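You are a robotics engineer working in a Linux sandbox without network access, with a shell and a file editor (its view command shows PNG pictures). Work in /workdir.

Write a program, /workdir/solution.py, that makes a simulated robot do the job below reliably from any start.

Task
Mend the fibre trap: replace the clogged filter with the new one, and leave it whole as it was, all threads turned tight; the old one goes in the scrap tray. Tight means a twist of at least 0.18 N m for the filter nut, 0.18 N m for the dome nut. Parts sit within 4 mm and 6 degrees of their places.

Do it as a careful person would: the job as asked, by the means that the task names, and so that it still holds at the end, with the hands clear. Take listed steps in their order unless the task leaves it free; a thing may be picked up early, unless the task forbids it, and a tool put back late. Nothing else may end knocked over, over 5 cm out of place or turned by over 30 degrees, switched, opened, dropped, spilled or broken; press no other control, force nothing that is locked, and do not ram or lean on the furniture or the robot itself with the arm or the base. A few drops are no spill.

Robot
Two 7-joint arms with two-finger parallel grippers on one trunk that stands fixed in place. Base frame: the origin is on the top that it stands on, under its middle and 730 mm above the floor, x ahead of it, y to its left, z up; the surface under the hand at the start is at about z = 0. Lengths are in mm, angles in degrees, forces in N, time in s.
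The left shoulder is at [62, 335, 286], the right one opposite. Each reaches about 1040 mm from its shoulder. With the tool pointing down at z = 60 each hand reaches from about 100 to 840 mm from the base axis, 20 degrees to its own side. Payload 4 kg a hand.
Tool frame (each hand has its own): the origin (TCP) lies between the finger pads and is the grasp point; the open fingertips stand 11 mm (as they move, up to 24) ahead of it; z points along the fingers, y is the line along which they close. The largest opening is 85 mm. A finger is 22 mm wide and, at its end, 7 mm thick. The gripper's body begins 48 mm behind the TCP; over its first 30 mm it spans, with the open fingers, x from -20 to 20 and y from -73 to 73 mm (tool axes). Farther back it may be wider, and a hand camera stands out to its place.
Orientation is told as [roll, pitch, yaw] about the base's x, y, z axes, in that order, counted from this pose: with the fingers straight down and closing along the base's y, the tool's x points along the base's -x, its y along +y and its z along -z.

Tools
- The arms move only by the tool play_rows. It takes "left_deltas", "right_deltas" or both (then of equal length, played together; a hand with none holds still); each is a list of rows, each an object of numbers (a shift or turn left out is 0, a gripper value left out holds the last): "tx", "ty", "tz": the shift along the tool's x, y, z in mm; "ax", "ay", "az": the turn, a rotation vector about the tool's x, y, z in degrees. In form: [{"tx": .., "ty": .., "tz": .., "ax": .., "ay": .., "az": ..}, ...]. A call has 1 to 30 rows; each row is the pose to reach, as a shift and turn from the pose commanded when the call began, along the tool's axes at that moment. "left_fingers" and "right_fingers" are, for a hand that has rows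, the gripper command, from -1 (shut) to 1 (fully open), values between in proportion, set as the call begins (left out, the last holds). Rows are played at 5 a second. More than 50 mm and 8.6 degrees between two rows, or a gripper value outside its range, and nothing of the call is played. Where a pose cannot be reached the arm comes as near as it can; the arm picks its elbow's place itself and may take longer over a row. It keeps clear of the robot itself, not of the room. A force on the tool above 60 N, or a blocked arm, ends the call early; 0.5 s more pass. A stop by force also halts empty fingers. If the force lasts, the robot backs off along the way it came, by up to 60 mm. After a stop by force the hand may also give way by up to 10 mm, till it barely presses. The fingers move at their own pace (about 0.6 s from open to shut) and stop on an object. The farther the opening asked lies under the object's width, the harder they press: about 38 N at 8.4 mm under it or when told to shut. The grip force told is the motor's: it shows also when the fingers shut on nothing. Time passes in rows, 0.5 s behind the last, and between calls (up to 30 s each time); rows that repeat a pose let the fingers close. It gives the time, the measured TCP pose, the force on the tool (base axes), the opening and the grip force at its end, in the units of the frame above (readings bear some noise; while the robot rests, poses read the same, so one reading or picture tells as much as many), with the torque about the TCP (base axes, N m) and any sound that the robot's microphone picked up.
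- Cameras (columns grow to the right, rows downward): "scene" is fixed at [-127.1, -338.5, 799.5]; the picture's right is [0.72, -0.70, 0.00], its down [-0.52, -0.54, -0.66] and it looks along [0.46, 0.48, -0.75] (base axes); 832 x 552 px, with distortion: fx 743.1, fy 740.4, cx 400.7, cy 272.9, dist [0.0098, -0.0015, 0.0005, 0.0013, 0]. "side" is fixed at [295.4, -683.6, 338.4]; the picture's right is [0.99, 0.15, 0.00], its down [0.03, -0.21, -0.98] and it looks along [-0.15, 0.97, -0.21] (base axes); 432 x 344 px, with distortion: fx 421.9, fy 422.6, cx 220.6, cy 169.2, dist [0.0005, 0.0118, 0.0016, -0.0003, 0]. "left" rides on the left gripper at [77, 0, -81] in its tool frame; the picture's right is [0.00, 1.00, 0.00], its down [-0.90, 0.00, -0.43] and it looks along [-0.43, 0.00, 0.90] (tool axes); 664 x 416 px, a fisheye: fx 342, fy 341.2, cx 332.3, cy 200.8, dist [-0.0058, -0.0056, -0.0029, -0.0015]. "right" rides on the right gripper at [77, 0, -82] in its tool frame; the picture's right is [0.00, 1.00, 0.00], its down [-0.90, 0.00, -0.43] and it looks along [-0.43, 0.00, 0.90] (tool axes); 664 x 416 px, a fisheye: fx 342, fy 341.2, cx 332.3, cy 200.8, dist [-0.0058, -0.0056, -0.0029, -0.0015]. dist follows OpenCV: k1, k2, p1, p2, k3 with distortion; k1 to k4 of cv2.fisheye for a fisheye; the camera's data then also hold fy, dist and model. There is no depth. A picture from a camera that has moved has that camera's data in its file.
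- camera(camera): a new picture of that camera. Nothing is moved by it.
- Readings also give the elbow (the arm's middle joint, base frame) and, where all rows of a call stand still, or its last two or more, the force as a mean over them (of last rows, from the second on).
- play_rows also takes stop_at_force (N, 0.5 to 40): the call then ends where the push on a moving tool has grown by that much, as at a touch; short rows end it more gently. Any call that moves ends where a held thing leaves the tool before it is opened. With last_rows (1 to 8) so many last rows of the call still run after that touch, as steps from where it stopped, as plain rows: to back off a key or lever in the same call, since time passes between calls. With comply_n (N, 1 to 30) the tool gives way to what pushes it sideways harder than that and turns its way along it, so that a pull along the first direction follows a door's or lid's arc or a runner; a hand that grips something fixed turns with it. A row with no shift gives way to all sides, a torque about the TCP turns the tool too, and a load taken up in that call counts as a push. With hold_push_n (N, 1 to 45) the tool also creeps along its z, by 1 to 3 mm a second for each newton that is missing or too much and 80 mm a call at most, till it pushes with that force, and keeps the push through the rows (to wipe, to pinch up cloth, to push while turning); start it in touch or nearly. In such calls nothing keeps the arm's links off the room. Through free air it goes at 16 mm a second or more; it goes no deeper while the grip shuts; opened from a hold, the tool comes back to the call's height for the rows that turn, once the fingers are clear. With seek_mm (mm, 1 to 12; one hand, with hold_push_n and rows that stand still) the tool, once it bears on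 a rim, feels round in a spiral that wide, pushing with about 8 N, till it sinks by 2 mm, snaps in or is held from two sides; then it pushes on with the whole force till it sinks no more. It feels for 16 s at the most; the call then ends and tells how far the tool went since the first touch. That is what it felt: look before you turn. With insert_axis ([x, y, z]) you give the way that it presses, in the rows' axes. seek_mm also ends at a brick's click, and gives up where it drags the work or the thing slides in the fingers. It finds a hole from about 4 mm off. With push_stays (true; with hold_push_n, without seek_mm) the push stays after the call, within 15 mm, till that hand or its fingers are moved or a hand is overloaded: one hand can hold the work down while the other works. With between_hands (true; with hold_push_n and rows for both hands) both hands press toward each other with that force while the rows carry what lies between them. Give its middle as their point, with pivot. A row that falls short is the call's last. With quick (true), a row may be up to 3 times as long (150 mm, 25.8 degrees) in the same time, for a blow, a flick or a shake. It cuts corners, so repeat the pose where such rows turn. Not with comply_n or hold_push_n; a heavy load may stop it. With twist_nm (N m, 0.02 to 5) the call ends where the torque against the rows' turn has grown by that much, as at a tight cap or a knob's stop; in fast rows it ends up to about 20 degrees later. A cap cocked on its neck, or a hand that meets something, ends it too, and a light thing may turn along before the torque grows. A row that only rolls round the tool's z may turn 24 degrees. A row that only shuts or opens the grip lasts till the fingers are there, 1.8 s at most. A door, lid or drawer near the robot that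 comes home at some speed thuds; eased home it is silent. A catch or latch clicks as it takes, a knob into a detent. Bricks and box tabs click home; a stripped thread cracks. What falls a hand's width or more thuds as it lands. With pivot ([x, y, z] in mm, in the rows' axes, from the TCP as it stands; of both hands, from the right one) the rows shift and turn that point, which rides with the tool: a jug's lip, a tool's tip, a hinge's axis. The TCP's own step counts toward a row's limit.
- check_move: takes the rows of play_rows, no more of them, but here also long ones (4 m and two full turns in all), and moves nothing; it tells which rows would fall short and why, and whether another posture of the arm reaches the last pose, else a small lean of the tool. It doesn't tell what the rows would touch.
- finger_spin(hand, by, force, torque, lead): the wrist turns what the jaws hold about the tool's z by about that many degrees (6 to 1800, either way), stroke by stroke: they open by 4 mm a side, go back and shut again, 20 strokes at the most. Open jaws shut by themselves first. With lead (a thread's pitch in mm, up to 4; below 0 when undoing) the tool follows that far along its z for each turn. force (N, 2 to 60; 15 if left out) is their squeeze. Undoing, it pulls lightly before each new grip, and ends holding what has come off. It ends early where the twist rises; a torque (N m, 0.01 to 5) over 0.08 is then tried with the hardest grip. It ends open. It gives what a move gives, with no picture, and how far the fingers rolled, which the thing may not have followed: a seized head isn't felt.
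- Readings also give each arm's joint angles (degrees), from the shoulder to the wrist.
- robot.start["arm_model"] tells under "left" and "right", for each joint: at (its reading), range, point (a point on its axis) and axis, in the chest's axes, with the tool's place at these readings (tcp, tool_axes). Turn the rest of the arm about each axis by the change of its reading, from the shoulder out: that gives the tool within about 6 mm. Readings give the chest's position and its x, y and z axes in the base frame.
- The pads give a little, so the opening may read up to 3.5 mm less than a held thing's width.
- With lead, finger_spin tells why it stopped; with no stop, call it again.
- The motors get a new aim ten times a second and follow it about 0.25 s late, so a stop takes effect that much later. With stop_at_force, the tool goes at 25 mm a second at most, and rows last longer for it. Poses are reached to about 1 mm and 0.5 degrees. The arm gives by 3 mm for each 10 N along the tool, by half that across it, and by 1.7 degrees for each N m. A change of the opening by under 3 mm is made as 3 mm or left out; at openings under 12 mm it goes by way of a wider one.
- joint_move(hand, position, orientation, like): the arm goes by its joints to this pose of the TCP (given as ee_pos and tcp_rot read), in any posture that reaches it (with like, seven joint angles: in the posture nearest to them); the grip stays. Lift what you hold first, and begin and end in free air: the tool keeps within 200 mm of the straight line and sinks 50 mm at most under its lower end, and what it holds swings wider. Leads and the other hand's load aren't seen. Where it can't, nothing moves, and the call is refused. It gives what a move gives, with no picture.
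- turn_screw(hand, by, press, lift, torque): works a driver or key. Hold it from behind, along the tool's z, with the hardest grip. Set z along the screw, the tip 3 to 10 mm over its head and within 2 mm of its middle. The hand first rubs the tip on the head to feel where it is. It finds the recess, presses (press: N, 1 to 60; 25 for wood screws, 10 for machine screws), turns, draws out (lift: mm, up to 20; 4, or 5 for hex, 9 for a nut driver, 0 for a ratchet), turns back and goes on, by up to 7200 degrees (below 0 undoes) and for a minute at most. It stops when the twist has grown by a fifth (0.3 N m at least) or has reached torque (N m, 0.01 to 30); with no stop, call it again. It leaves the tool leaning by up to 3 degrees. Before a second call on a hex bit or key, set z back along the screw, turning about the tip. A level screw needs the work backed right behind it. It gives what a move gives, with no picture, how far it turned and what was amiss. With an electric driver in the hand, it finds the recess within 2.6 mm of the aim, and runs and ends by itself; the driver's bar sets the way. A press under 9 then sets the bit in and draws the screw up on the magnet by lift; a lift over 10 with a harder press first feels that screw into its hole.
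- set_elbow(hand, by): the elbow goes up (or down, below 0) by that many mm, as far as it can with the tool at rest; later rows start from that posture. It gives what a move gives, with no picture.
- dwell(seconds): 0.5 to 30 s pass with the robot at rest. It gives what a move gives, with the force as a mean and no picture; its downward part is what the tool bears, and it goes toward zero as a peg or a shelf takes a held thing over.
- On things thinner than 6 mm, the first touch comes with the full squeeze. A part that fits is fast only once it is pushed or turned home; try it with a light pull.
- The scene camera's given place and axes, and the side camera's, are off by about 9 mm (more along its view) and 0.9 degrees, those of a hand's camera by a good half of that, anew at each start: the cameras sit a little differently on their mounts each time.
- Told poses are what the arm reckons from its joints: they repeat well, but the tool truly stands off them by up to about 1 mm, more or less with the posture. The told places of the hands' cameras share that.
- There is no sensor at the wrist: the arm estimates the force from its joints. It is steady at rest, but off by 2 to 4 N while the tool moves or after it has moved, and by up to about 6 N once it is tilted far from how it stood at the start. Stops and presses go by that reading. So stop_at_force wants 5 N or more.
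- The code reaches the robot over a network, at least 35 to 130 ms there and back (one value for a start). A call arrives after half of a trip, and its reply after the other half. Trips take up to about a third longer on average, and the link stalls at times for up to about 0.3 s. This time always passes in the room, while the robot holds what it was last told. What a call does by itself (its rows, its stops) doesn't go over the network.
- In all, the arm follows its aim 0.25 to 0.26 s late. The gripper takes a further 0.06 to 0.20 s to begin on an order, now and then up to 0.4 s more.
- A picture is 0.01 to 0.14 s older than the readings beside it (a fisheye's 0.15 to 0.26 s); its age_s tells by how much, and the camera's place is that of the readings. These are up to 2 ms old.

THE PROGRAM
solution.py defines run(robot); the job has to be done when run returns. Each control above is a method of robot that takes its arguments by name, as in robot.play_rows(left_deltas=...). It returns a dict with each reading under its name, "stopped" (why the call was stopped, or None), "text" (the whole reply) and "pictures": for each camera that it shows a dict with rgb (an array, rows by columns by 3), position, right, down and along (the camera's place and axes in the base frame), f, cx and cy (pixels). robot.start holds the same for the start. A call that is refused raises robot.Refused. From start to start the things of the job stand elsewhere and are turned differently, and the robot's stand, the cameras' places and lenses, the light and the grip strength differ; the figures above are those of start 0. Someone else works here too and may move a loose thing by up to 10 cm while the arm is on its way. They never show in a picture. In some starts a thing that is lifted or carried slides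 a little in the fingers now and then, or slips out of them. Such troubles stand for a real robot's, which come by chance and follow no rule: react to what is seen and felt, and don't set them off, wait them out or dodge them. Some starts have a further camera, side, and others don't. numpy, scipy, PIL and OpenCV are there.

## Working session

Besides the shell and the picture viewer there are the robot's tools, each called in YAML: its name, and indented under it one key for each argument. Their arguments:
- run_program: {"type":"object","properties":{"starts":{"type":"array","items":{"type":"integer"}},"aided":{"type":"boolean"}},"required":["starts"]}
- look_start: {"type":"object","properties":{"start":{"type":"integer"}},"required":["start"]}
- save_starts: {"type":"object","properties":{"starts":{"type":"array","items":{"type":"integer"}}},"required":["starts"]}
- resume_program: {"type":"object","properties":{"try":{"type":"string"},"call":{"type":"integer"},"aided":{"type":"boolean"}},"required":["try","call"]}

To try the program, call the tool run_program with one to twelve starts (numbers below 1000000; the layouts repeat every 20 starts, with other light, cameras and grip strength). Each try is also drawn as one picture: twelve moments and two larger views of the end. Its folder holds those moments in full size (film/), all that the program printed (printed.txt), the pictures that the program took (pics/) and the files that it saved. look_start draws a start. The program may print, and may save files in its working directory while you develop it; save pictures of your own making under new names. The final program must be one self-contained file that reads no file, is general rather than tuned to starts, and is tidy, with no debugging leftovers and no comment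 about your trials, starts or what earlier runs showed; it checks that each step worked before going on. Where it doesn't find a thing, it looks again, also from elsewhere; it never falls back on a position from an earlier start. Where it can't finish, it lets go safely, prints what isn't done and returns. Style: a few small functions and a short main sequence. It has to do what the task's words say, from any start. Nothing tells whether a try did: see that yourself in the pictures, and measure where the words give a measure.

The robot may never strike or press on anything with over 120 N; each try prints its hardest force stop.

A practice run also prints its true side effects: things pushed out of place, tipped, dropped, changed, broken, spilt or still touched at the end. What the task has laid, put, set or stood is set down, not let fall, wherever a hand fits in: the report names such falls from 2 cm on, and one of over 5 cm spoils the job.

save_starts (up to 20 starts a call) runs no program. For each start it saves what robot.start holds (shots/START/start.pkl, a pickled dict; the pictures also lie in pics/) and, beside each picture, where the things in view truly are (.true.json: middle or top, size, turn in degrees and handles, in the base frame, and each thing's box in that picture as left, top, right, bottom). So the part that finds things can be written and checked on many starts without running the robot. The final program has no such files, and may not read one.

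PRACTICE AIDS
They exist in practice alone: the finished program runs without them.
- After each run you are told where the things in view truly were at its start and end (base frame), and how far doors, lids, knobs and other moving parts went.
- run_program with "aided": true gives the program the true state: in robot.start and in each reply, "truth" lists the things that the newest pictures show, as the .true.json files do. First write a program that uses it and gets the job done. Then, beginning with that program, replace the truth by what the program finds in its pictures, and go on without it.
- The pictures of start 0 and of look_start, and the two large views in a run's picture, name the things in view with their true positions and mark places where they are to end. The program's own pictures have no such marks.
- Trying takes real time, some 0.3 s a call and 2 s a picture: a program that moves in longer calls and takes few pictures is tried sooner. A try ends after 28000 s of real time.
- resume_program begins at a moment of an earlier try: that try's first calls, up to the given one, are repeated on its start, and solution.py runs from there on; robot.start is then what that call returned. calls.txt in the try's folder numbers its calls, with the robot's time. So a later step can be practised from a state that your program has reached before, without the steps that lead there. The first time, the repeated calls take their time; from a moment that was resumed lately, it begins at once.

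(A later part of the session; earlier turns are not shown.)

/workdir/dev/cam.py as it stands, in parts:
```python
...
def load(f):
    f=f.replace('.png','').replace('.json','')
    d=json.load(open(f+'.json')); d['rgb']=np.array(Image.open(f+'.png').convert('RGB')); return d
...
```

View /workdir/dev/m1.png

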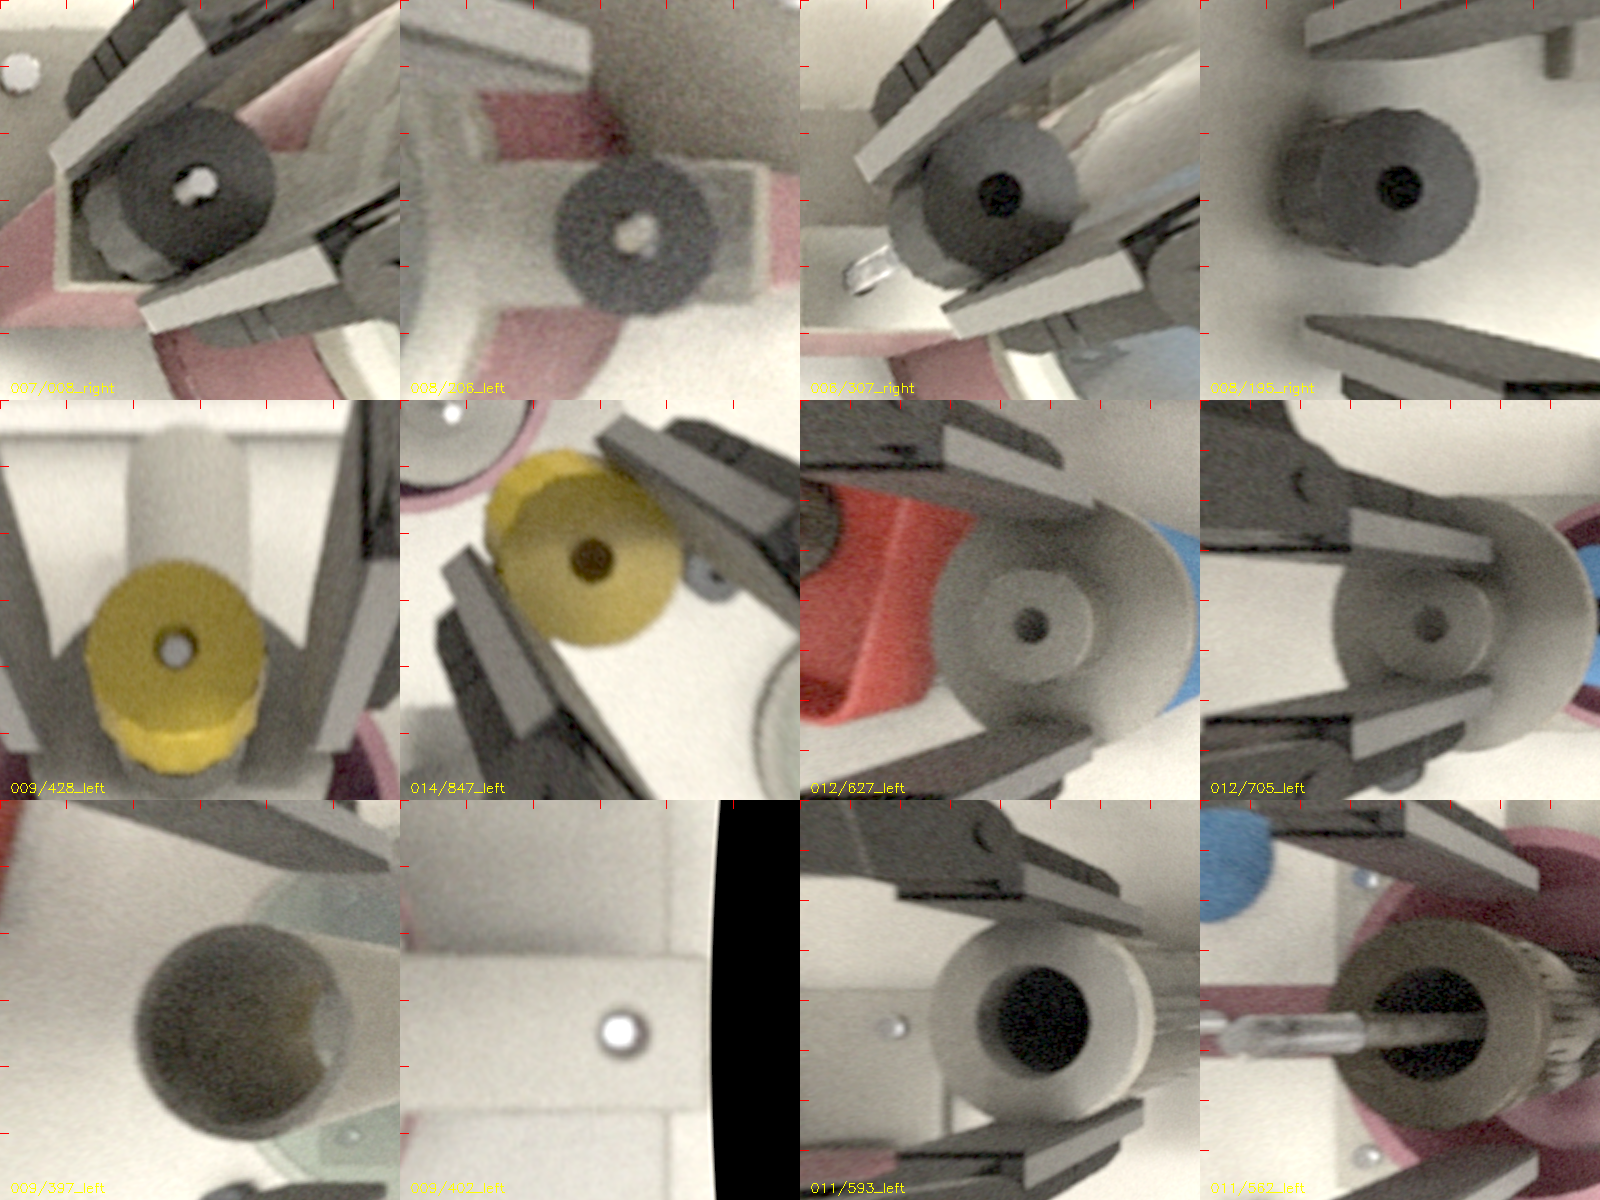

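```bash
cd /workdir; cat > dev/see0.py <<'EOF'
import math
import numpy as np, cv2
from scipy.optimize import least_squares
from scipy.spatial.transform import Rotation

class View:
    def __init__(self, picture, mount=np.zeros(6)):
        self.picture = picture
        u, _, vt = np.linalg.svd(np.array([picture[k] for k in ("right", "down", "along")], float))
        self.told_axes, self.told_eye = u @ vt, np.array(picture["position"], float)
        self.eye, self.axes = self.placed(mount)
        rgb = cv2.GaussianBlur(picture["rgb"].astype(np.float32), (0, 0), 0.7)
        pixels = rgb[::4, ::4].reshape(-1, 3)
        light = pixels.sum(1)
        self.image = rgb / np.median(pixels[light > np.percentile(light, 60)], axis=0)
    def placed(self, mount):
        return self.told_eye + mount[:3] @ self.told_axes, Rotation.from_rotvec(mount[3:], degrees=True).as_matrix() @ self.told_axes
    def pixels(self, points):
        p = self.picture
        c = (points - self.eye) @ self.axes.T
        r = np.hypot(c[..., 0], c[..., 1]) + 1e-9
        angle = np.arctan2(r, c[..., 2])
        scale = angle * np.polyval([*p["dist"][3::-1], 1], np.minimum(angle, 1.3)**2) / r
        return p["f"]*c[..., 0]*scale + p["cx"], p["fy"]*c[..., 1]*scale + p["cy"]
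    def sample(self, points):
        u, v = self.pixels(points)
        return cv2.remap(self.image, u.astype(np.float32), v.astype(np.float32), cv2.INTER_CUBIC, borderMode=cv2.BORDER_REPLICATE).clip(0.01)
    def plan(self, centre, half, z):
        x, y = np.meshgrid(*2*[np.arange(-half, half+1.0)])
        return self.sample(np.dstack([x+centre[0], y+centre[1], np.full_like(x, z)]))

def polar(radius):
    x, y = np.meshgrid(*2*[np.arange(-math.ceil(radius)-1, math.ceil(radius)+2.0)])
    return np.hypot(x, y), np.arctan2(y, x)

def ring_map(plan, radius):
    light = np.log(plan + 0.15)
    gx, gy = (cv2.Sobel(light, cv2.CV_32F, *d, scale=1/8) for d in ((1, 0), (0, 1)))
    energy = (gx*gx + gy*gy).sum(2) + 0.03**2
    r, a = polar(radius)
    ring = np.clip(1 - abs(r - radius), 0, 1); ring /= ring.sum()
    return cv2.filter2D((gx*gx - gy*gy).sum(2)/energy, -1, ring*np.cos(2*a)) + cv2.filter2D((2*gx*gy).sum(2)/energy, -1, ring*np.sin(2*a))

def search(view, circles, place, reach):
    half = int(reach + max(r for r, h in circles) + 2)
    score = np.mean([ring_map(view.plan(place, half, place[2]+h), r) for r, h in circles], 0)
    r, _ = polar(half-1)
    score[r > reach] = -1
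    i, j = np.unravel_index(score.argmax(), score.shape)
    return np.array([place[0]+j-half, place[1]+i-half, place[2]]), score[i, j]

def fit(view, circles, place, z_slack=0.01, debug=False):
    place, z0 = np.array(place, float), place[2]
    rim = []
    for k, (r, h) in enumerate(circles):
        a = np.linspace(0, 2*np.pi, int(24 + 3*r), endpoint=False)
        rim.append(np.c_[np.cos(a), np.sin(a), 0*a, 0*a+r, 0*a+h, 0*a+k])
    rim = np.vstack(rim)
    normal, body = rim[:, :3], rim[:, :3]*rim[:, 3:4] + np.outer(rim[:, 4], [0, 0, 1])
    steps = np.arange(-16, 17)*0.25
    for span in (2.5, 2.0, 1.5, 1.2, 1.2):
        points = place + body
        sight = points - view.eye
        grain = np.linalg.norm(sight, axis=1) / view.picture["f"]
        profile = view.sample(points[:, None] + (grain[:, None]*steps)[..., None]*normal[:, None])
        edge = np.linalg.norm(np.gradient(profile, axis=1), axis=2) * 4
        peak = (edge[:, 1:-1] >= edge[:, :-2]) & (edge[:, 1:-1] > edge[:, 2:])
        k = 1 + (peak*edge[:, 1:-1]*np.exp(-0.5*(steps[1:-1]/span)**2)).argmax(1)
        a, b, c = (edge[np.arange(len(k)), k+d] for d in (-1, 0, 1))
        found = (steps[k] + 0.125*np.clip((a-c)/np.minimum(a-2*b+c, -1e-9), -1, 1))
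        contrast = b / (profile.mean((1, 2)) + 0.15)
        trust = contrast**2/(contrast**2 + 0.08**2)
        J = np.c_[normal[:, :2], -(normal*sight).sum(1)/sight[:, 2]] / grain[:, None]
        shift = np.zeros(3)
        for _ in range(6):
            miss = found - J @ shift
            w = trust/(1 + (miss/(0.4*span))**2)**2 / 0.8**2
            shift = np.linalg.solve(J.T @ (J*w[:, None]) + np.diag([1e-3, 1e-3, z_slack**-2]), J.T @ (w*found) + [0, 0, (z0-place[2])*z_slack**-2])
        place += shift
    quality = float(np.mean(trust*(abs(miss) < 1)))
    if debug:
        return place, quality, [round(float(np.sum((w*miss*grain)[rim[:, 5] == k])/np.sum(w[rim[:, 5] == k])), 2) for k in range(len(circles))]
    return place, quality

def calibrate(sightings, marks):
    """sightings: (view, mark index, ray in camera axes); marks: n x 3 first guesses"""
    def misfit(v):
        spots = np.c_[v[6:].reshape(-1, 2), marks[:, 2]]
        out = [v[:3]/5*0.3, v[3:6]/0.6*0.3, [np.linalg.norm(spots[0]-spots[1]) - 176]]
        for view, k, ray in sightings:
            eye, axes = view.placed(v[:6])
            seen = axes @ (spots[k] - eye)
            out.append(seen - ray*np.linalg.norm(seen))
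        return np.concatenate(out)
    r = least_squares(misfit, np.r_[np.zeros(6), marks[:, :2].ravel()], loss="cauchy", f_scale=0.5)
    return r.x[:6], np.c_[r.x[6:].reshape(-1, 2), marks[:, 2]], r.fun[7:].reshape(-1, 3)
EOF
cat > dev/t1.py <<'EOF'
import sys,glob; sys.path.insert(0,'/workdir/dev')
from see0 import *
from cam import load
np.set_printoptions(precision=2,suppress=True,linewidth=200)
T={3:(287,-70),7:(237,-20),12:(287,-20),19:(337,80)}
for s,C in T.items():
  for side in ('left','right'):
    pics=[load(f) for f in sorted(glob.glob(f'runs/016_start{s}/pics/*_{side}.png'))[2:]]
    marks=np.array([[C[0],C[1]+88,70],[C[0],C[1]-88,70],[*C,161.]]); models=[[(12,0)],[(12,0)],[(17,0)]]
    mount=np.zeros(6)
    for it in range(3):
        S=[];Q=[]
        for p in pics:
            v=View(p,mount)
            for k in range(3):
                x,sc=search(v,models[k],marks[k],14 if it==0 else 3)
                x,q,dr=fit(v,models[k],x,debug=True)
                if q>0.4:
                    r=v.axes@(x-v.eye); S.append((v,k,r/np.linalg.norm(r))); Q.append((k,sc,q,dr[0]))
        mount,marks,res=calibrate(S,marks)
    Q=np.array(Q); e=np.linalg.norm(res,axis=1)
    print(s,side,mount,(marks[:,:2]-C).ravel(),len(S))
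    print('     ',[ (k,round(float(np.median(e[Q[:,0]==k])),2),round(float(e[Q[:,0]==k].max()),2),Q[Q[:,0]==k,1:].mean(0)) for k in range(3)])
EOF
python dev/t1.py
```

```text
3 left [-2.81 -4.3   6.54  0.45 -0.23 -0.21] [ -0.53  88.52  -0.95 -87.55  -0.66   0.11] 30
      [(0, 0.36, 2.02, array([0.75, 0.7 , 0.07])), (1, 0.29, 0.71, array([0.8 , 0.8 , 0.05])), (2, 0.3, 2.97, array([ 0.68,  0.63, -0.02]))]
3 right [ 2.15  7.77  1.81  0.14 -0.2  -0.05] [ -0.33  89.01  -0.71 -87.09  -0.51   0.89] 30
      [(0, 0.28, 1.39, array([0.77, 0.71, 0.07])), (1, 0.19, 0.52, array([0.81, 0.8 , 0.08])), (2, 0.2, 0.38, array([ 0.71,  0.67, -0.04]))]
7 left [-5.07  1.85 -4.92  0.01 -0.24 -0.08] [ -0.17  88.19   0.52 -87.87   0.24  -0.03] 29
      [(0, 0.36, 0.82, array([0.79, 0.75, 0.08])), (1, 0.32, 1.82, array([0.82, 0.77, 0.09])), (2, 0.57, 0.96, array([ 0.69,  0.68, -0.05]))]
7 right [2.84 0.9  8.29 0.05 0.03 0.1 ] [  1.48  88.34   0.62 -87.64   0.81   0.11] 29
      [(0, 0.41, 2.28, array([0.81, 0.73, 0.07])), (1, 0.28, 2.5, array([0.81, 0.75, 0.08])), (2, 0.3, 3.21, array([ 0.73,  0.65, -0.03]))]
12 left [-1.7  -1.83 -0.13  0.23 -0.42 -0.16] [  0.46  86.69  -0.45 -89.31   0.21  -1.19] 30
      [(0, 0.43, 0.59, array([0.78, 0.74, 0.07])), (1, 0.31, 1.69, array([0.79, 0.76, 0.09])), (2, 0.21, 2.78, array([ 0.7 ,  0.66, -0.04]))]
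12 right [-0.13 -7.27  1.7   0.09 -0.08 -0.02] [  2.84  87.63  -0.41 -88.45   1.09  -0.47] 30
      [(0, 0.42, 1.81, array([0.77, 0.67, 0.08])), (1, 0.34, 0.93, array([0.8 , 0.78, 0.09])), (2, 0.26, 2.96, array([ 0.68,  0.65, -0.04]))]
19 left [  0.5    2.25 -12.68   0.65  -0.1   -0.01] [ -2.33  88.27   0.75 -87.76  -0.48   0.34] 30
      [(0, 0.35, 2.75, array([0.79, 0.71, 0.08])), (1, 0.37, 0.61, array([0.81, 0.79, 0.08])), (2, 0.2, 3.13, array([ 0.71,  0.69, -0.03]))]
19 right [ 0.7  -0.05  2.15  0.28  0.06  0.02] [  1.05  89.19  -0.22 -87.08   0.43   0.88] 30
      [(0, 0.38, 2.03, array([0.81, 0.73, 0.09])), (1, 0.31, 0.84, array([0.79, 0.77, 0.09])), (2, 0.3, 0.56, array([ 0.71,  0.67, -0.05]))]
```

```bash
cd /workdir; mkdir -p src; cat > src/a_see.py <<'EOF'
"""Replace the filter of the fibre trap. Lengths are in mm, angles in degrees, in the base frame."""
import math
from dataclasses import dataclass

import cv2
import numpy as np
from scipy.optimize import least_squares
from scipy.spatial.transform import Rotation


# ------------------------------------------------------------------ the parts

def along(angle):
    return np.array([math.cos(math.radians(angle)), math.sin(math.radians(angle)), 0.0])


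def bearing(vector):
    return math.degrees(math.atan2(vector[1], vector[0]))


def spin(angle):
    return Rotation.from_euler("z", angle, degrees=True).as_matrix()


def circle(radius, z, x=0.0, foot=False):
    """Edge points as rows of x, y, z, normal and a flag for edges seen only from their own side."""
    normals = [along(a) for a in np.linspace(0, 360, int(24 + 3 * radius), endpoint=False)]
    return np.array([[*(radius * n + [x, 0, z]), *n, foot] for n in normals])


def dome_outline():
    ear = [[x, 12 * s, z, 0, s, 0, z == 0] for x in range(60, 100, 2) for s in (-1, 1) for z in (0, 6)]
    ear += [[101, y, 6, 1, 0, 0, False] for y in range(-10, 11, 2)]
    ear = np.vstack([ear, circle(3.9, 6, STUD)])
    return np.vstack([ear, ear * [-1, 1, 1, -1, 1, 1, 1], circle(17, 111), circle(56, 0, foot=True)])


PAINTS = {
    "black": lambda r, g, b: (g < 0.55) & (r < 1.3 * g + 0.03) & (b < 1.5 * g + 0.03),
    "yellow": lambda r, g, b: (b < 0.55 * g) & (r < 1.6 * g),
    "blue": lambda r, g, b: b > 1.7 * r,
    "red": lambda r, g, b: (r > 2 * g) & (r > 2 * b) & (r > 0.2),
    "pale": lambda r, g, b: (g > 0.3) & (abs(r - g) < 0.15 * g) & (abs(b - g) < 0.2 * g),
    "dull": lambda r, g, b: (g < 0.8) & (r < 1.5 * g) & (b < 1.3 * g),
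}


@dataclass(frozen=True, eq=False)
class Kind:
    outline: np.ndarray     # edges, from the middle of its underside
    paint: tuple            # colour of the top face, and the two radii between which it shows
    radius: float
    height: float
    seat: float             # height of its underside in the whole trap
    hold: float             # height of the grasp point over its underside
    width: float            # between the pads
    squeeze: float = 0.0    # opening asked to hold it


STUD = 88.0                 # from the rod to each stud
FILTER_OUTLINE = np.vstack([circle(22, 68), circle(12, 68)])
DOME = Kind(dome_outline(), None, 56, 111, 50, 108, 34)
DOME_NUT = Kind(np.vstack([circle(12.1, 14), circle(3.35, 14), circle(12.6, 0, foot=True)]),
                ("black", 5, 10), 13, 14, 56, 28, 25)
FILTER_NUT = Kind(np.vstack([circle(13.1, 14), circle(3.35, 14), circle(13.6, 0, foot=True)]),
                  ("yellow", 5, 11), 14, 14, 98, 28, 27)
LID = Kind(np.vstack([circle(29, 3), circle(12, 13), circle(3.5, 13)]), ("dull", 5, 10), 29, 13, 85, 29.5, 24)
SLEEVE = Kind(np.vstack([circle(28.5, 69), circle(7.5, 69)]), ("blue", 10, 25), 28.5, 69, 16, 68, 55, 54)
OLD_FILTER = Kind(FILTER_OUTLINE, ("dull", 14, 20), 22, 68, 14, 66, 44)
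NEW_FILTER = Kind(FILTER_OUTLINE, ("pale", 14, 20), 22, 68, 14, 66, 44)
NECK = Kind(circle(17, 111), None, 17, 111, 50, 108, 34)


# ------------------------------------------------------------------ seeing

class View:
    """A hand camera's picture, in colours relative to the table's, and where it was taken."""

    def __init__(self, picture, mount):
        self.lens = picture
        u, _, vt = np.linalg.svd(np.array([picture[k] for k in ("right", "down", "along")], float))
        self.told_eye, self.told_axes = np.array(picture["position"], float), u @ vt
        self.correct(mount)
        rgb = cv2.GaussianBlur(picture["rgb"].astype(np.float32), (0, 0), 0.7)
        colours = rgb[::4, ::4].reshape(-1, 3)
        light = colours.sum(1)
        self.image = rgb / np.median(colours[light >= np.percentile(light, 60)], axis=0)

    def correct(self, mount):
        """Allow for the camera's shift and turn on its mount."""
        self.eye = self.told_eye + mount[:3] @ self.told_axes
        self.axes = Rotation.from_rotvec(mount[3:], degrees=True).as_matrix() @ self.told_axes

    def sample(self, points):
        """The colours seen at a grid of points; black outside the picture."""
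        x, y, z = np.moveaxis((points - self.eye) @ self.axes.T, -1, 0)
        off = np.hypot(x, y) + 1e-9
        angle = np.arctan2(off, z)
        scale = angle * np.polyval([*self.lens["dist"][3::-1], 1], np.minimum(angle, 1.3) ** 2) / off
        u = self.lens["f"] * x * scale + self.lens["cx"]
        v = self.lens["fy"] * y * scale + self.lens["cy"]
        return cv2.remap(self.image, u.astype(np.float32), v.astype(np.float32), cv2.INTER_CUBIC).clip(0)

    def plan(self, centre, half, z):
        """The level plane at height z as seen from straight above, at a pixel to the mm."""
        x, y = grid(half)
        return self.sample(np.dstack([x + centre[0], y + centre[1], np.full_like(x, z)]))


def grid(half):
    return np.meshgrid(*2 * [np.arange(-half, half + 1.0)])


def slopes(plan):
    light = np.log(plan + 0.15)
    return [cv2.Sobel(light, cv2.CV_32F, *order, scale=1 / 8) for order in ((1, 0), (0, 1))]


def painted(plan, paint):
    return PAINTS[paint](*np.moveaxis(plan, -1, 0))


def turned(outline, yaw):
    return outline[:, :3] @ spin(yaw).T, outline[:, 3:6] @ spin(yaw).T


def match(view, kind, place, reach, yaw=0.0):
    """A map round a place of how well the edges and the colour there agree with such a part."""
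    points, normals = turned(kind.outline, yaw)
    size = int(abs(points[:, :2]).max() + 2)
    half, score = reach + size, 0.0
    for z in np.unique(points[:, 2]):
        gx, gy = slopes(view.plan(place, half, place[2] + z))
        energy = (gx * gx + gy * gy).sum(2) + 0.03 ** 2
        level = points[:, 2] == z
        (x, y), (nx, ny) = (points[level, :2] + size).round().astype(int).T, normals[level, :2].T
        for seen, wanted in ((gx * gx - gy * gy, nx * nx - ny * ny), (2 * gx * gy, 2 * nx * ny)):
            kernel = np.zeros((2 * size + 1, 2 * size + 1))
            np.add.at(kernel, (y, x), wanted / len(points))
            score = score + cv2.filter2D(seen.sum(2) / energy, -1, kernel)
    if kind.paint:
        paint, inner, outer = kind.paint
        ring = abs(np.hypot(*grid(outer)) - (inner + outer) / 2) <= (outer - inner) / 2
        face = painted(view.plan(place, half, place[2] + kind.height), paint)
        score = score * cv2.filter2D(face.astype(np.float32), -1, ring / ring.sum())
    return score[size:-size, size:-size]


def peaks(score, place, count=1):
    """The best places of such a map, each with its score."""
    reach = len(score) // 2
    x, y = grid(reach)
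    score, found = np.where(np.hypot(x, y) <= reach, score, -1), []
    for _ in range(count):
        k = np.unravel_index(score.argmax(), score.shape)
        found.append((place + np.array([x[k], y[k], 0]), float(score[k])))
        score[np.hypot(x - x[k], y - y[k]) < 20] = -1
    return found


def fit(view, kind, place, yaw=0.0, z_slack=0.01):
    """Lay the part's outline on the edges near it: its place, its yaw and the share of edges met."""
    place, z = np.array(place, float), place[2]
    steps = np.arange(-16, 17) / 4
    for span in (2.5, 2.0, 1.5, 1.2, 1.2):
        points, normals = turned(kind.outline, yaw)
        sight = place + points - view.eye
        outward = (normals * sight).sum(1)
        seen = (kind.outline[:, 6] == 0) | (outward < 0)
        pixel = np.linalg.norm(sight, axis=1, keepdims=True) / view.lens["f"]
        profile = view.sample((place + points)[:, None] + (pixel * steps)[..., None] * normals[:, None])
        edge = 4 * np.linalg.norm(np.gradient(profile, axis=1), axis=2)
        crest = (edge[:, 1:-1] >= edge[:, :-2]) & (edge[:, 1:-1] > edge[:, 2:])
        k = 1 + (crest * edge[:, 1:-1] * np.exp(-0.5 * (steps[1:-1] / span) ** 2)).argmax(1)
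        a, b, c = (edge[np.arange(len(k)), k + d] for d in (-1, 0, 1))
        found = steps[k] + np.clip((a - c) / np.minimum(a - 2 * b + c, -1e-9), -1, 1) / 8
        trust = seen * b ** 2 / (b ** 2 + (0.08 * (profile.mean((1, 2)) + 0.15)) ** 2)
        effect = np.c_[normals[:, :2], -outward / sight[:, 2],
                       np.radians(np.cross(points, normals)[:, 2])] / pixel
        prior, shift = np.array([1e-3, 1e-3, z_slack ** -2, 1e-3]), np.zeros(4)
        for _ in range(6):
            miss = found - effect @ shift
            weighted = effect.T * trust / (1 + (miss / (0.4 * span)) ** 2) ** 2
            shift = np.linalg.solve(weighted @ effect + np.diag(prior),
                                    weighted @ found + prior * [0, 0, z - place[2], 0])
        place, yaw = place + shift[:3], yaw + shift[3]
    return place, yaw, float((trust * (abs(miss) < 1)).sum() / seen.sum())


def spot_part(view, kind, place, reach, yaws=(0.0,), z_slack=0.01):
    """The part within reach of a place, as fit tells it."""
    (start, score), yaw = max(((peaks(match(view, kind, place, reach, yaw), place)[0], yaw) for yaw in yaws),
                              key=lambda entry: entry[0][1])
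    return *fit(view, kind, start, yaw, z_slack), score


def bare_table(view, centre, half):
    """A map round a place of how far the table is seen to be bare."""
    plan = view.plan(centre, half, 0.0)
    gx, gy = slopes(cv2.GaussianBlur(plan, (0, 0), 1.0))
    bare = (np.hypot(gx, gy).mean(2) < 0.025) & painted(plan, "pale")
    return cv2.distanceTransform(np.pad(bare, 1).astype(np.uint8), cv2.DIST_L2, 5)[1:-1, 1:-1]
EOF
cat > dev/t2.py <<'EOF'
import sys,glob,time; sys.path.insert(0,'/workdir/dev'); sys.path.insert(0,'/workdir/src')
from a_see import *
from cam import load
from PIL import Image
np.set_printoptions(precision=2,suppress=True,linewidth=200)
Z=np.zeros(6)
R='runs/0%s_start0/pics/%s'
for name,kind,f,true,reach,yaws in [
 ('nut',DOME_NUT,R%('08','199_right'),(150,170,0),130,[0]),('nut',DOME_NUT,R%('08','383_left'),(138,-109,0),130,[0]),('nut',DOME_NUT,R%('08','381_left'),(138,-109,0),30,[0]),
 ('nut held',DOME_NUT,R%('06','307_right'),(238,119,89),12,[0]),('nut seat',DOME_NUT,R%('07','008_right'),(237,118,56),12,[0]),
 ('fnut',FILTER_NUT,R%('10','520_left'),(136,29,0),130,[0]),('fnut seat',FILTER_NUT,R%('09','428_left'),(237,30,98),12,[0]),
 ('lid',LID,R%('12','641_left'),(242,-136,0),130,[0]),('lid',LID,R%('12','639_left'),(242,-136,0),30,[0]),('lid held',LID,R%('12','705_left'),(238,29,171),12,[0]),('lid seat',LID,R%('10','522_left'),(237,30,85),12,[0]),
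 ('no lid',LID,R%('11','582_left'),(242,-136,0),130,[0]),('no nut',DOME_NUT,R%('11','582_left'),(300,-136,0),100,[0]),
 ('sleeve',SLEEVE,R%('12','643_left'),(303,192,0),130,[0]),('sleeve held',SLEEVE,R%('13','768_left'),(237,29,132),12,[0]),
 ('new',NEW_FILTER,R%('11','582_left'),(295,-162,0),250,[0]),('new',NEW_FILTER,'runs/016_start12/pics/012_left',(414,-201,0),250,[0]),('new held',NEW_FILTER,R%('11','596_left'),(238,30,134),12,[0]),
 ('no new',NEW_FILTER,R%('11','577_left'),(295,-62,0),250,[0]),
 ('old',OLD_FILTER,R%('11','575_left'),(336,335,4),60,[0]),('old seat',OLD_FILTER,R%('10','551_left'),(238,30,14),12,[0]),
 ('dome',DOME,R%('09','416_left'),(122,-215,0),130,range(-12,13,3)),('dome',DOME,R%('15','985_left'),(59,-189,0),130,range(-12,13,3)),('dome seat',DOME,R%('09','389_left'),(237,30,50),12,[90]),('no dome',DOME,R%('10','547_left'),(300,190,0),130,range(-12,13,3))]:
    v=View(load(f),Z); t=time.time()
    x,yaw,q,sc=spot_part(v,kind,np.array(true,float)+[3,-2,0],reach,yaws)
    second=peaks(match(v,kind,np.array(true,float),reach,yaw),np.array(true,float),2)[1][1]
    print('%-12s'%name,x-true,'yaw %.1f q %.2f score %.2f second %.2f  %.1fs'%(yaw,q,sc,second,time.time()-t))
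ims=[]
for s in (3,7,12,19):
    B=np.max([bare_table(View(load(f),Z),(250,0),400) for f in sorted(glob.glob(f'runs/016_start{s}/pics/*_left.png'))[2:]],0)
    ims.append(cv2.applyColorMap((B*2.5).clip(0,255).astype(np.uint8).T[::-1,::-1].copy(),cv2.COLORMAP_VIRIDIS)[::2,::2,::-1])
Image.fromarray(np.hstack(ims)).save('dev/m1.png')
EOF
python dev/t2.py
```

```text
nut          [ 2.04 -5.75 -0.  ] yaw -0.0 q 0.79 score 0.81 second 0.44  0.1s
nut          [-4.2  -3.16 -0.  ] yaw -0.0 q 0.87 score 0.85 second 0.31  0.1s
nut          [-4.69 -4.91 -0.  ] yaw -0.0 q 0.73 score 0.76 second 0.13  0.0s
nut held     [ 0.78 -0.03 -0.  ] yaw -0.0 q 0.57 score 0.36 second -1.00  0.0s
nut seat     [ 2.19  0.77 -0.  ] yaw 0.0 q 0.59 score 0.48 second -1.00  0.0s
fnut         [-4.4  -1.27 -0.  ] yaw 0.0 q 0.83 score 0.88 second 0.00  0.1s
fnut seat    [-6.98  3.76 -0.  ] yaw -0.0 q 0.68 score 0.64 second -1.00  0.0s
lid          [-5.1  -3.36  0.  ] yaw 0.0 q 0.61 score 0.71 second 0.40  0.2s
lid          [-5.32 -5.36  0.  ] yaw -0.0 q 0.74 score 0.87 second 0.17  0.0s
lid held     [-4.87 -6.31 -0.  ] yaw -0.0 q 0.63 score 0.52 second -1.00  0.0s
lid seat     [-4.45 -3.59  0.  ] yaw 0.0 q 0.74 score 0.71 second -1.00  0.0s
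no lid       [ 46.53 -11.44  -0.  ] yaw 0.0 q 0.46 score 0.56 second 0.42  0.1s
no nut       [-12.1  -11.71   0.  ] yaw 0.0 q 0.65 score 0.64 second 0.21  0.1s
sleeve       [-4.68 -4.75 -0.  ] yaw -0.0 q 0.84 score 0.93 second 0.13  0.1s
sleeve held  [-4.89 -6.62 -0.  ] yaw 0.0 q 0.62 score 0.75 second -1.00  0.0s
new          [-5.87 -5.19 -0.  ] yaw -0.0 q 0.71 score 0.86 second 0.43  0.2s
new          [-1.88 -3.05 -0.  ] yaw -0.0 q 0.91 score 0.94 second 0.61  0.2s
new held     [-4.47 -7.26 -0.  ] yaw 0.0 q 0.51 score 0.49 second -0.01  0.0s
no new       [-142.04   72.82   -0.  ] yaw 0.0 q 0.32 score 0.35 second 0.34  0.2s
old          [ 3.08 -4.44 -0.  ] yaw -0.0 q 0.80 score 0.87 second 0.08  0.0s
old seat     [-5.15 -5.04 -0.  ] yaw -0.0 q 0.74 score 0.72 second -1.00  0.0s
dome         [ 2.01 -2.78 -0.  ] yaw 0.6 q 0.64 score 0.59 second 0.29  1.4s
dome         [ 3.9  -0.54 -0.  ] yaw -0.8 q 0.69 score 0.54 second 0.18  1.4s
dome seat    [-5.42 -2.36 -0.  ] yaw 89.7 q 0.45 score 0.37 second -1.00  0.1s
no dome      [-70.06 -13.46  -0.  ] yaw 5.9 q 0.35 score 0.21 second 0.14  1.4s
```

View /workdir/dev/m1.png

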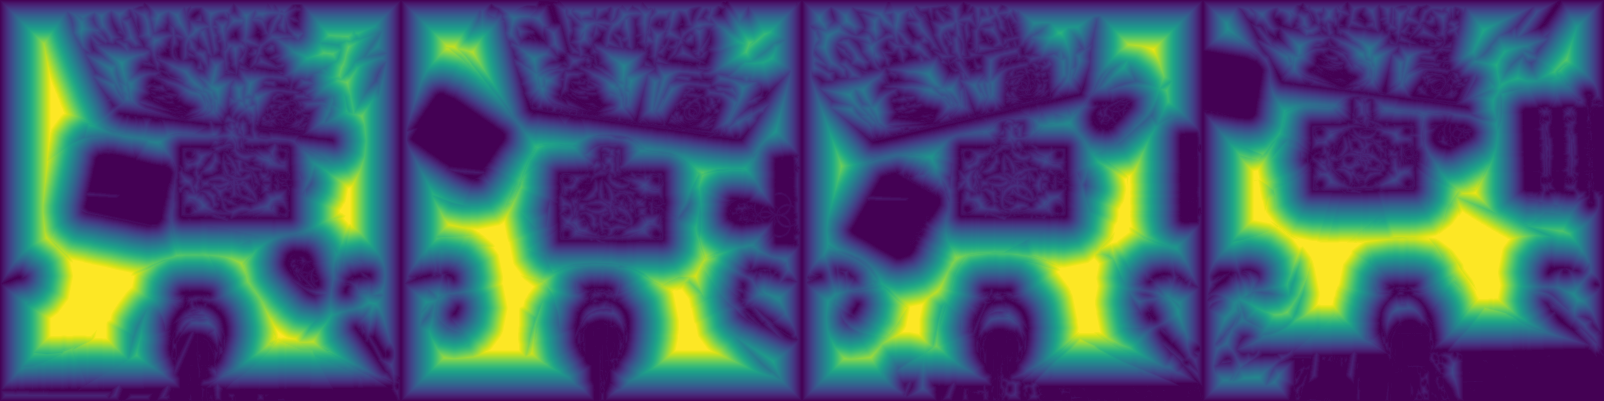

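```bash
cd /workdir; ls; ls src dev runs; cat src/a_see.py
```

```text
dev
pics
runs
shots
solution.py
src
start0
dev:
arm0.py
cam.py
lib.py
m1.png
m2.png
mont.py
scenes0.png
scenes12.png
scenes18.png
scenes6.png
see0.py
spy.py
summ.py
t1.py
t2.py
x0.py
x1.py
x2.py
x3.py
x4.py
x5.py
x6.py
x7.py
x8.py
x9.py
zoom.py

runs:
002_start0
003_start0
004_start0
005_start0
006_start0
007_start0
008_start0
009_start0
010_start0
011_start0
012_start0
013_start0
014_start0
015_start0
016_start12
016_start19
016_start3
016_start7

src:
a_see.py
"""Replace the filter of the fibre trap. Lengths are in mm, angles in degrees, in the base frame."""
import math
from dataclasses import dataclass

import cv2
import numpy as np
from scipy.optimize import least_squares
from scipy.spatial.transform import Rotation


# ------------------------------------------------------------------ the parts

def along(angle):
    return np.array([math.cos(math.radians(angle)), math.sin(math.radians(angle)), 0.0])


def bearing(vector):
    return math.degrees(math.atan2(vector[1], vector[0]))


def spin(angle):
    return Rotation.from_euler("z", angle, degrees=True).as_matrix()


def circle(radius, z, x=0.0, foot=False):
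    """Edge points as rows of x, y, z, normal and a flag for edges seen only from their own side."""
    normals = [along(a) for a in np.linspace(0, 360, int(24 + 3 * radius), endpoint=False)]
    return np.array([[*(radius * n + [x, 0, z]), *n, foot] for n in normals])


def dome_outline():
    ear = [[x, 12 * s, z, 0, s, 0, z == 0] for x in range(60, 100, 2) for s in (-1, 1) for z in (0, 6)]
    ear += [[101, y, 6, 1, 0, 0, False] for y in range(-10, 11, 2)]
    ear = np.vstack([ear, circle(3.9, 6, STUD)])
    return np.vstack([ear, ear * [-1, 1, 1, -1, 1, 1, 1], circle(17, 111), circle(56, 0, foot=True)])


PAINTS = {
    "black": lambda r, g, b: (g < 0.55) & (r < 1.3 * g + 0.03) & (b < 1.5 * g + 0.03),
    "yellow": lambda r, g, b: (b < 0.55 * g) & (r < 1.6 * g),
    "blue": lambda r, g, b: b > 1.7 * r,
    "red": lambda r, g, b: (r > 2 * g) & (r > 2 * b) & (r > 0.2),
    "pale": lambda r, g, b: (g > 0.3) & (abs(r - g) < 0.15 * g) & (abs(b - g) < 0.2 * g),
    "dull": lambda r, g, b: (g < 0.8) & (r < 1.5 * g) & (b < 1.3 * g),
}


@dataclass(frozen=True, eq=False)
class Kind:
    outline: np.ndarray     # edges, from the middle of its underside
    paint: tuple            # colour of the top face, and the two radii between which it shows
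    radius: float
    height: float
    seat: float             # height of its underside in the whole trap
    hold: float             # height of the grasp point over its underside
    width: float            # between the pads
    squeeze: float = 0.0    # opening asked to hold it


STUD = 88.0                 # from the rod to each stud
FILTER_OUTLINE = np.vstack([circle(22, 68), circle(12, 68)])
DOME = Kind(dome_outline(), None, 56, 111, 50, 108, 34)
DOME_NUT = Kind(np.vstack([circle(12.1, 14), circle(3.35, 14), circle(12.6, 0, foot=True)]),
                ("black", 5, 10), 13, 14, 56, 28, 25)
FILTER_NUT = Kind(np.vstack([circle(13.1, 14), circle(3.35, 14), circle(13.6, 0, foot=True)]),
                  ("yellow", 5, 11), 14, 14, 98, 28, 27)
LID = Kind(np.vstack([circle(29, 3), circle(12, 13), circle(3.5, 13)]), ("dull", 5, 10), 29, 13, 85, 29.5, 24)
SLEEVE = Kind(np.vstack([circle(28.5, 69), circle(7.5, 69)]), ("blue", 10, 25), 28.5, 69, 16, 68, 55, 54)
OLD_FILTER = Kind(FILTER_OUTLINE, ("dull", 14, 20), 22, 68, 14, 66, 44)
NEW_FILTER = Kind(FILTER_OUTLINE, ("pale", 14, 20), 22, 68, 14, 66, 44)
NECK = Kind(circle(17, 111), None, 17, 111, 50, 108, 34)


# ------------------------------------------------------------------ seeing

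class View:
    """A hand camera's picture, in colours relative to the table's, and where it was taken."""

    def __init__(self, picture, mount):
        self.lens = picture
        u, _, vt = np.linalg.svd(np.array([picture[k] for k in ("right", "down", "along")], float))
        self.told_eye, self.told_axes = np.array(picture["position"], float), u @ vt
        self.correct(mount)
        rgb = cv2.GaussianBlur(picture["rgb"].astype(np.float32), (0, 0), 0.7)
        colours = rgb[::4, ::4].reshape(-1, 3)
        light = colours.sum(1)
        self.image = rgb / np.median(colours[light >= np.percentile(light, 60)], axis=0)

    def correct(self, mount):
        """Allow for the camera's shift and turn on its mount."""
        self.eye = self.told_eye + mount[:3] @ self.told_axes
        self.axes = Rotation.from_rotvec(mount[3:], degrees=True).as_matrix() @ self.told_axes

    def sample(self, points):
        """The colours seen at a grid of points; black outside the picture."""
        x, y, z = np.moveaxis((points - self.eye) @ self.axes.T, -1, 0)
        off = np.hypot(x, y) + 1e-9
        angle = np.arctan2(off, z)
        scale = angle * np.polyval([*self.lens["dist"][3::-1], 1], np.minimum(angle, 1.3) ** 2) / off
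        u = self.lens["f"] * x * scale + self.lens["cx"]
        v = self.lens["fy"] * y * scale + self.lens["cy"]
        return cv2.remap(self.image, u.astype(np.float32), v.astype(np.float32), cv2.INTER_CUBIC).clip(0)

    def plan(self, centre, half, z):
        """The level plane at height z as seen from straight above, at a pixel to the mm."""
        x, y = grid(half)
        return self.sample(np.dstack([x + centre[0], y + centre[1], np.full_like(x, z)]))


def grid(half):
    return np.meshgrid(*2 * [np.arange(-half, half + 1.0)])


def slopes(plan):
    light = np.log(plan + 0.15)
    return [cv2.Sobel(light, cv2.CV_32F, *order, scale=1 / 8) for order in ((1, 0), (0, 1))]


def painted(plan, paint):
    return PAINTS[paint](*np.moveaxis(plan, -1, 0))


def turned(outline, yaw):
    return outline[:, :3] @ spin(yaw).T, outline[:, 3:6] @ spin(yaw).T


def match(view, kind, place, reach, yaw=0.0):
    """A map round a place of how well the edges and the colour there agree with such a part."""
    points, normals = turned(kind.outline, yaw)
    size = int(abs(points[:, :2]).max() + 2)
    half, score = reach + size, 0.0
    for z in np.unique(points[:, 2]):
        gx, gy = slopes(view.plan(place, half, place[2] + z))
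        energy = (gx * gx + gy * gy).sum(2) + 0.03 ** 2
        level = points[:, 2] == z
        (x, y), (nx, ny) = (points[level, :2] + size).round().astype(int).T, normals[level, :2].T
        for seen, wanted in ((gx * gx - gy * gy, nx * nx - ny * ny), (2 * gx * gy, 2 * nx * ny)):
            kernel = np.zeros((2 * size + 1, 2 * size + 1))
            np.add.at(kernel, (y, x), wanted / len(points))
            score = score + cv2.filter2D(seen.sum(2) / energy, -1, kernel)
    if kind.paint:
        paint, inner, outer = kind.paint
        ring = abs(np.hypot(*grid(outer)) - (inner + outer) / 2) <= (outer - inner) / 2
        face = painted(view.plan(place, half, place[2] + kind.height), paint)
        score = score * cv2.filter2D(face.astype(np.float32), -1, ring / ring.sum())
    return score[size:-size, size:-size]


def peaks(score, place, count=1):
    """The best places of such a map, each with its score."""
    reach = len(score) // 2
    x, y = grid(reach)
    score, found = np.where(np.hypot(x, y) <= reach, score, -1), []
    for _ in range(count):
        k = np.unravel_index(score.argmax(), score.shape)
        found.append((place + np.array([x[k], y[k], 0]), float(score[k])))
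        score[np.hypot(x - x[k], y - y[k]) < 20] = -1
    return found


def fit(view, kind, place, yaw=0.0, z_slack=0.01):
    """Lay the part's outline on the edges near it: its place, its yaw and the share of edges met."""
    place, z = np.array(place, float), place[2]
    steps = np.arange(-16, 17) / 4
    for span in (2.5, 2.0, 1.5, 1.2, 1.2):
        points, normals = turned(kind.outline, yaw)
        sight = place + points - view.eye
        outward = (normals * sight).sum(1)
        seen = (kind.outline[:, 6] == 0) | (outward < 0)
        pixel = np.linalg.norm(sight, axis=1, keepdims=True) / view.lens["f"]
        profile = view.sample((place + points)[:, None] + (pixel * steps)[..., None] * normals[:, None])
        edge = 4 * np.linalg.norm(np.gradient(profile, axis=1), axis=2)
        crest = (edge[:, 1:-1] >= edge[:, :-2]) & (edge[:, 1:-1] > edge[:, 2:])
        k = 1 + (crest * edge[:, 1:-1] * np.exp(-0.5 * (steps[1:-1] / span) ** 2)).argmax(1)
        a, b, c = (edge[np.arange(len(k)), k + d] for d in (-1, 0, 1))
        found = steps[k] + np.clip((a - c) / np.minimum(a - 2 * b + c, -1e-9), -1, 1) / 8
        trust = seen * b ** 2 / (b ** 2 + (0.08 * (profile.mean((1, 2)) + 0.15)) ** 2)
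        effect = np.c_[normals[:, :2], -outward / sight[:, 2],
                       np.radians(np.cross(points, normals)[:, 2])] / pixel
        prior, shift = np.array([1e-3, 1e-3, z_slack ** -2, 1e-3]), np.zeros(4)
        for _ in range(6):
            miss = found - effect @ shift
            weighted = effect.T * trust / (1 + (miss / (0.4 * span)) ** 2) ** 2
            shift = np.linalg.solve(weighted @ effect + np.diag(prior),
                                    weighted @ found + prior * [0, 0, z - place[2], 0])
        place, yaw = place + shift[:3], yaw + shift[3]
    return place, yaw, float((trust * (abs(miss) < 1)).sum() / seen.sum())


def spot_part(view, kind, place, reach, yaws=(0.0,), z_slack=0.01):
    """The part within reach of a place, as fit tells it."""
    (start, score), yaw = max(((peaks(match(view, kind, place, reach, yaw), place)[0], yaw) for yaw in yaws),
                              key=lambda entry: entry[0][1])
    return *fit(view, kind, start, yaw, z_slack), score


def bare_table(view, centre, half):
    """A map round a place of how far the table is seen to be bare."""
    plan = view.plan(centre, half, 0.0)
    gx, gy = slopes(cv2.GaussianBlur(plan, (0, 0), 1.0))
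    bare = (np.hypot(gx, gy).mean(2) < 0.025) & painted(plan, "pale")
    return cv2.distanceTransform(np.pad(bare, 1).astype(np.uint8), cv2.DIST_L2, 5)[1:-1, 1:-1]
```

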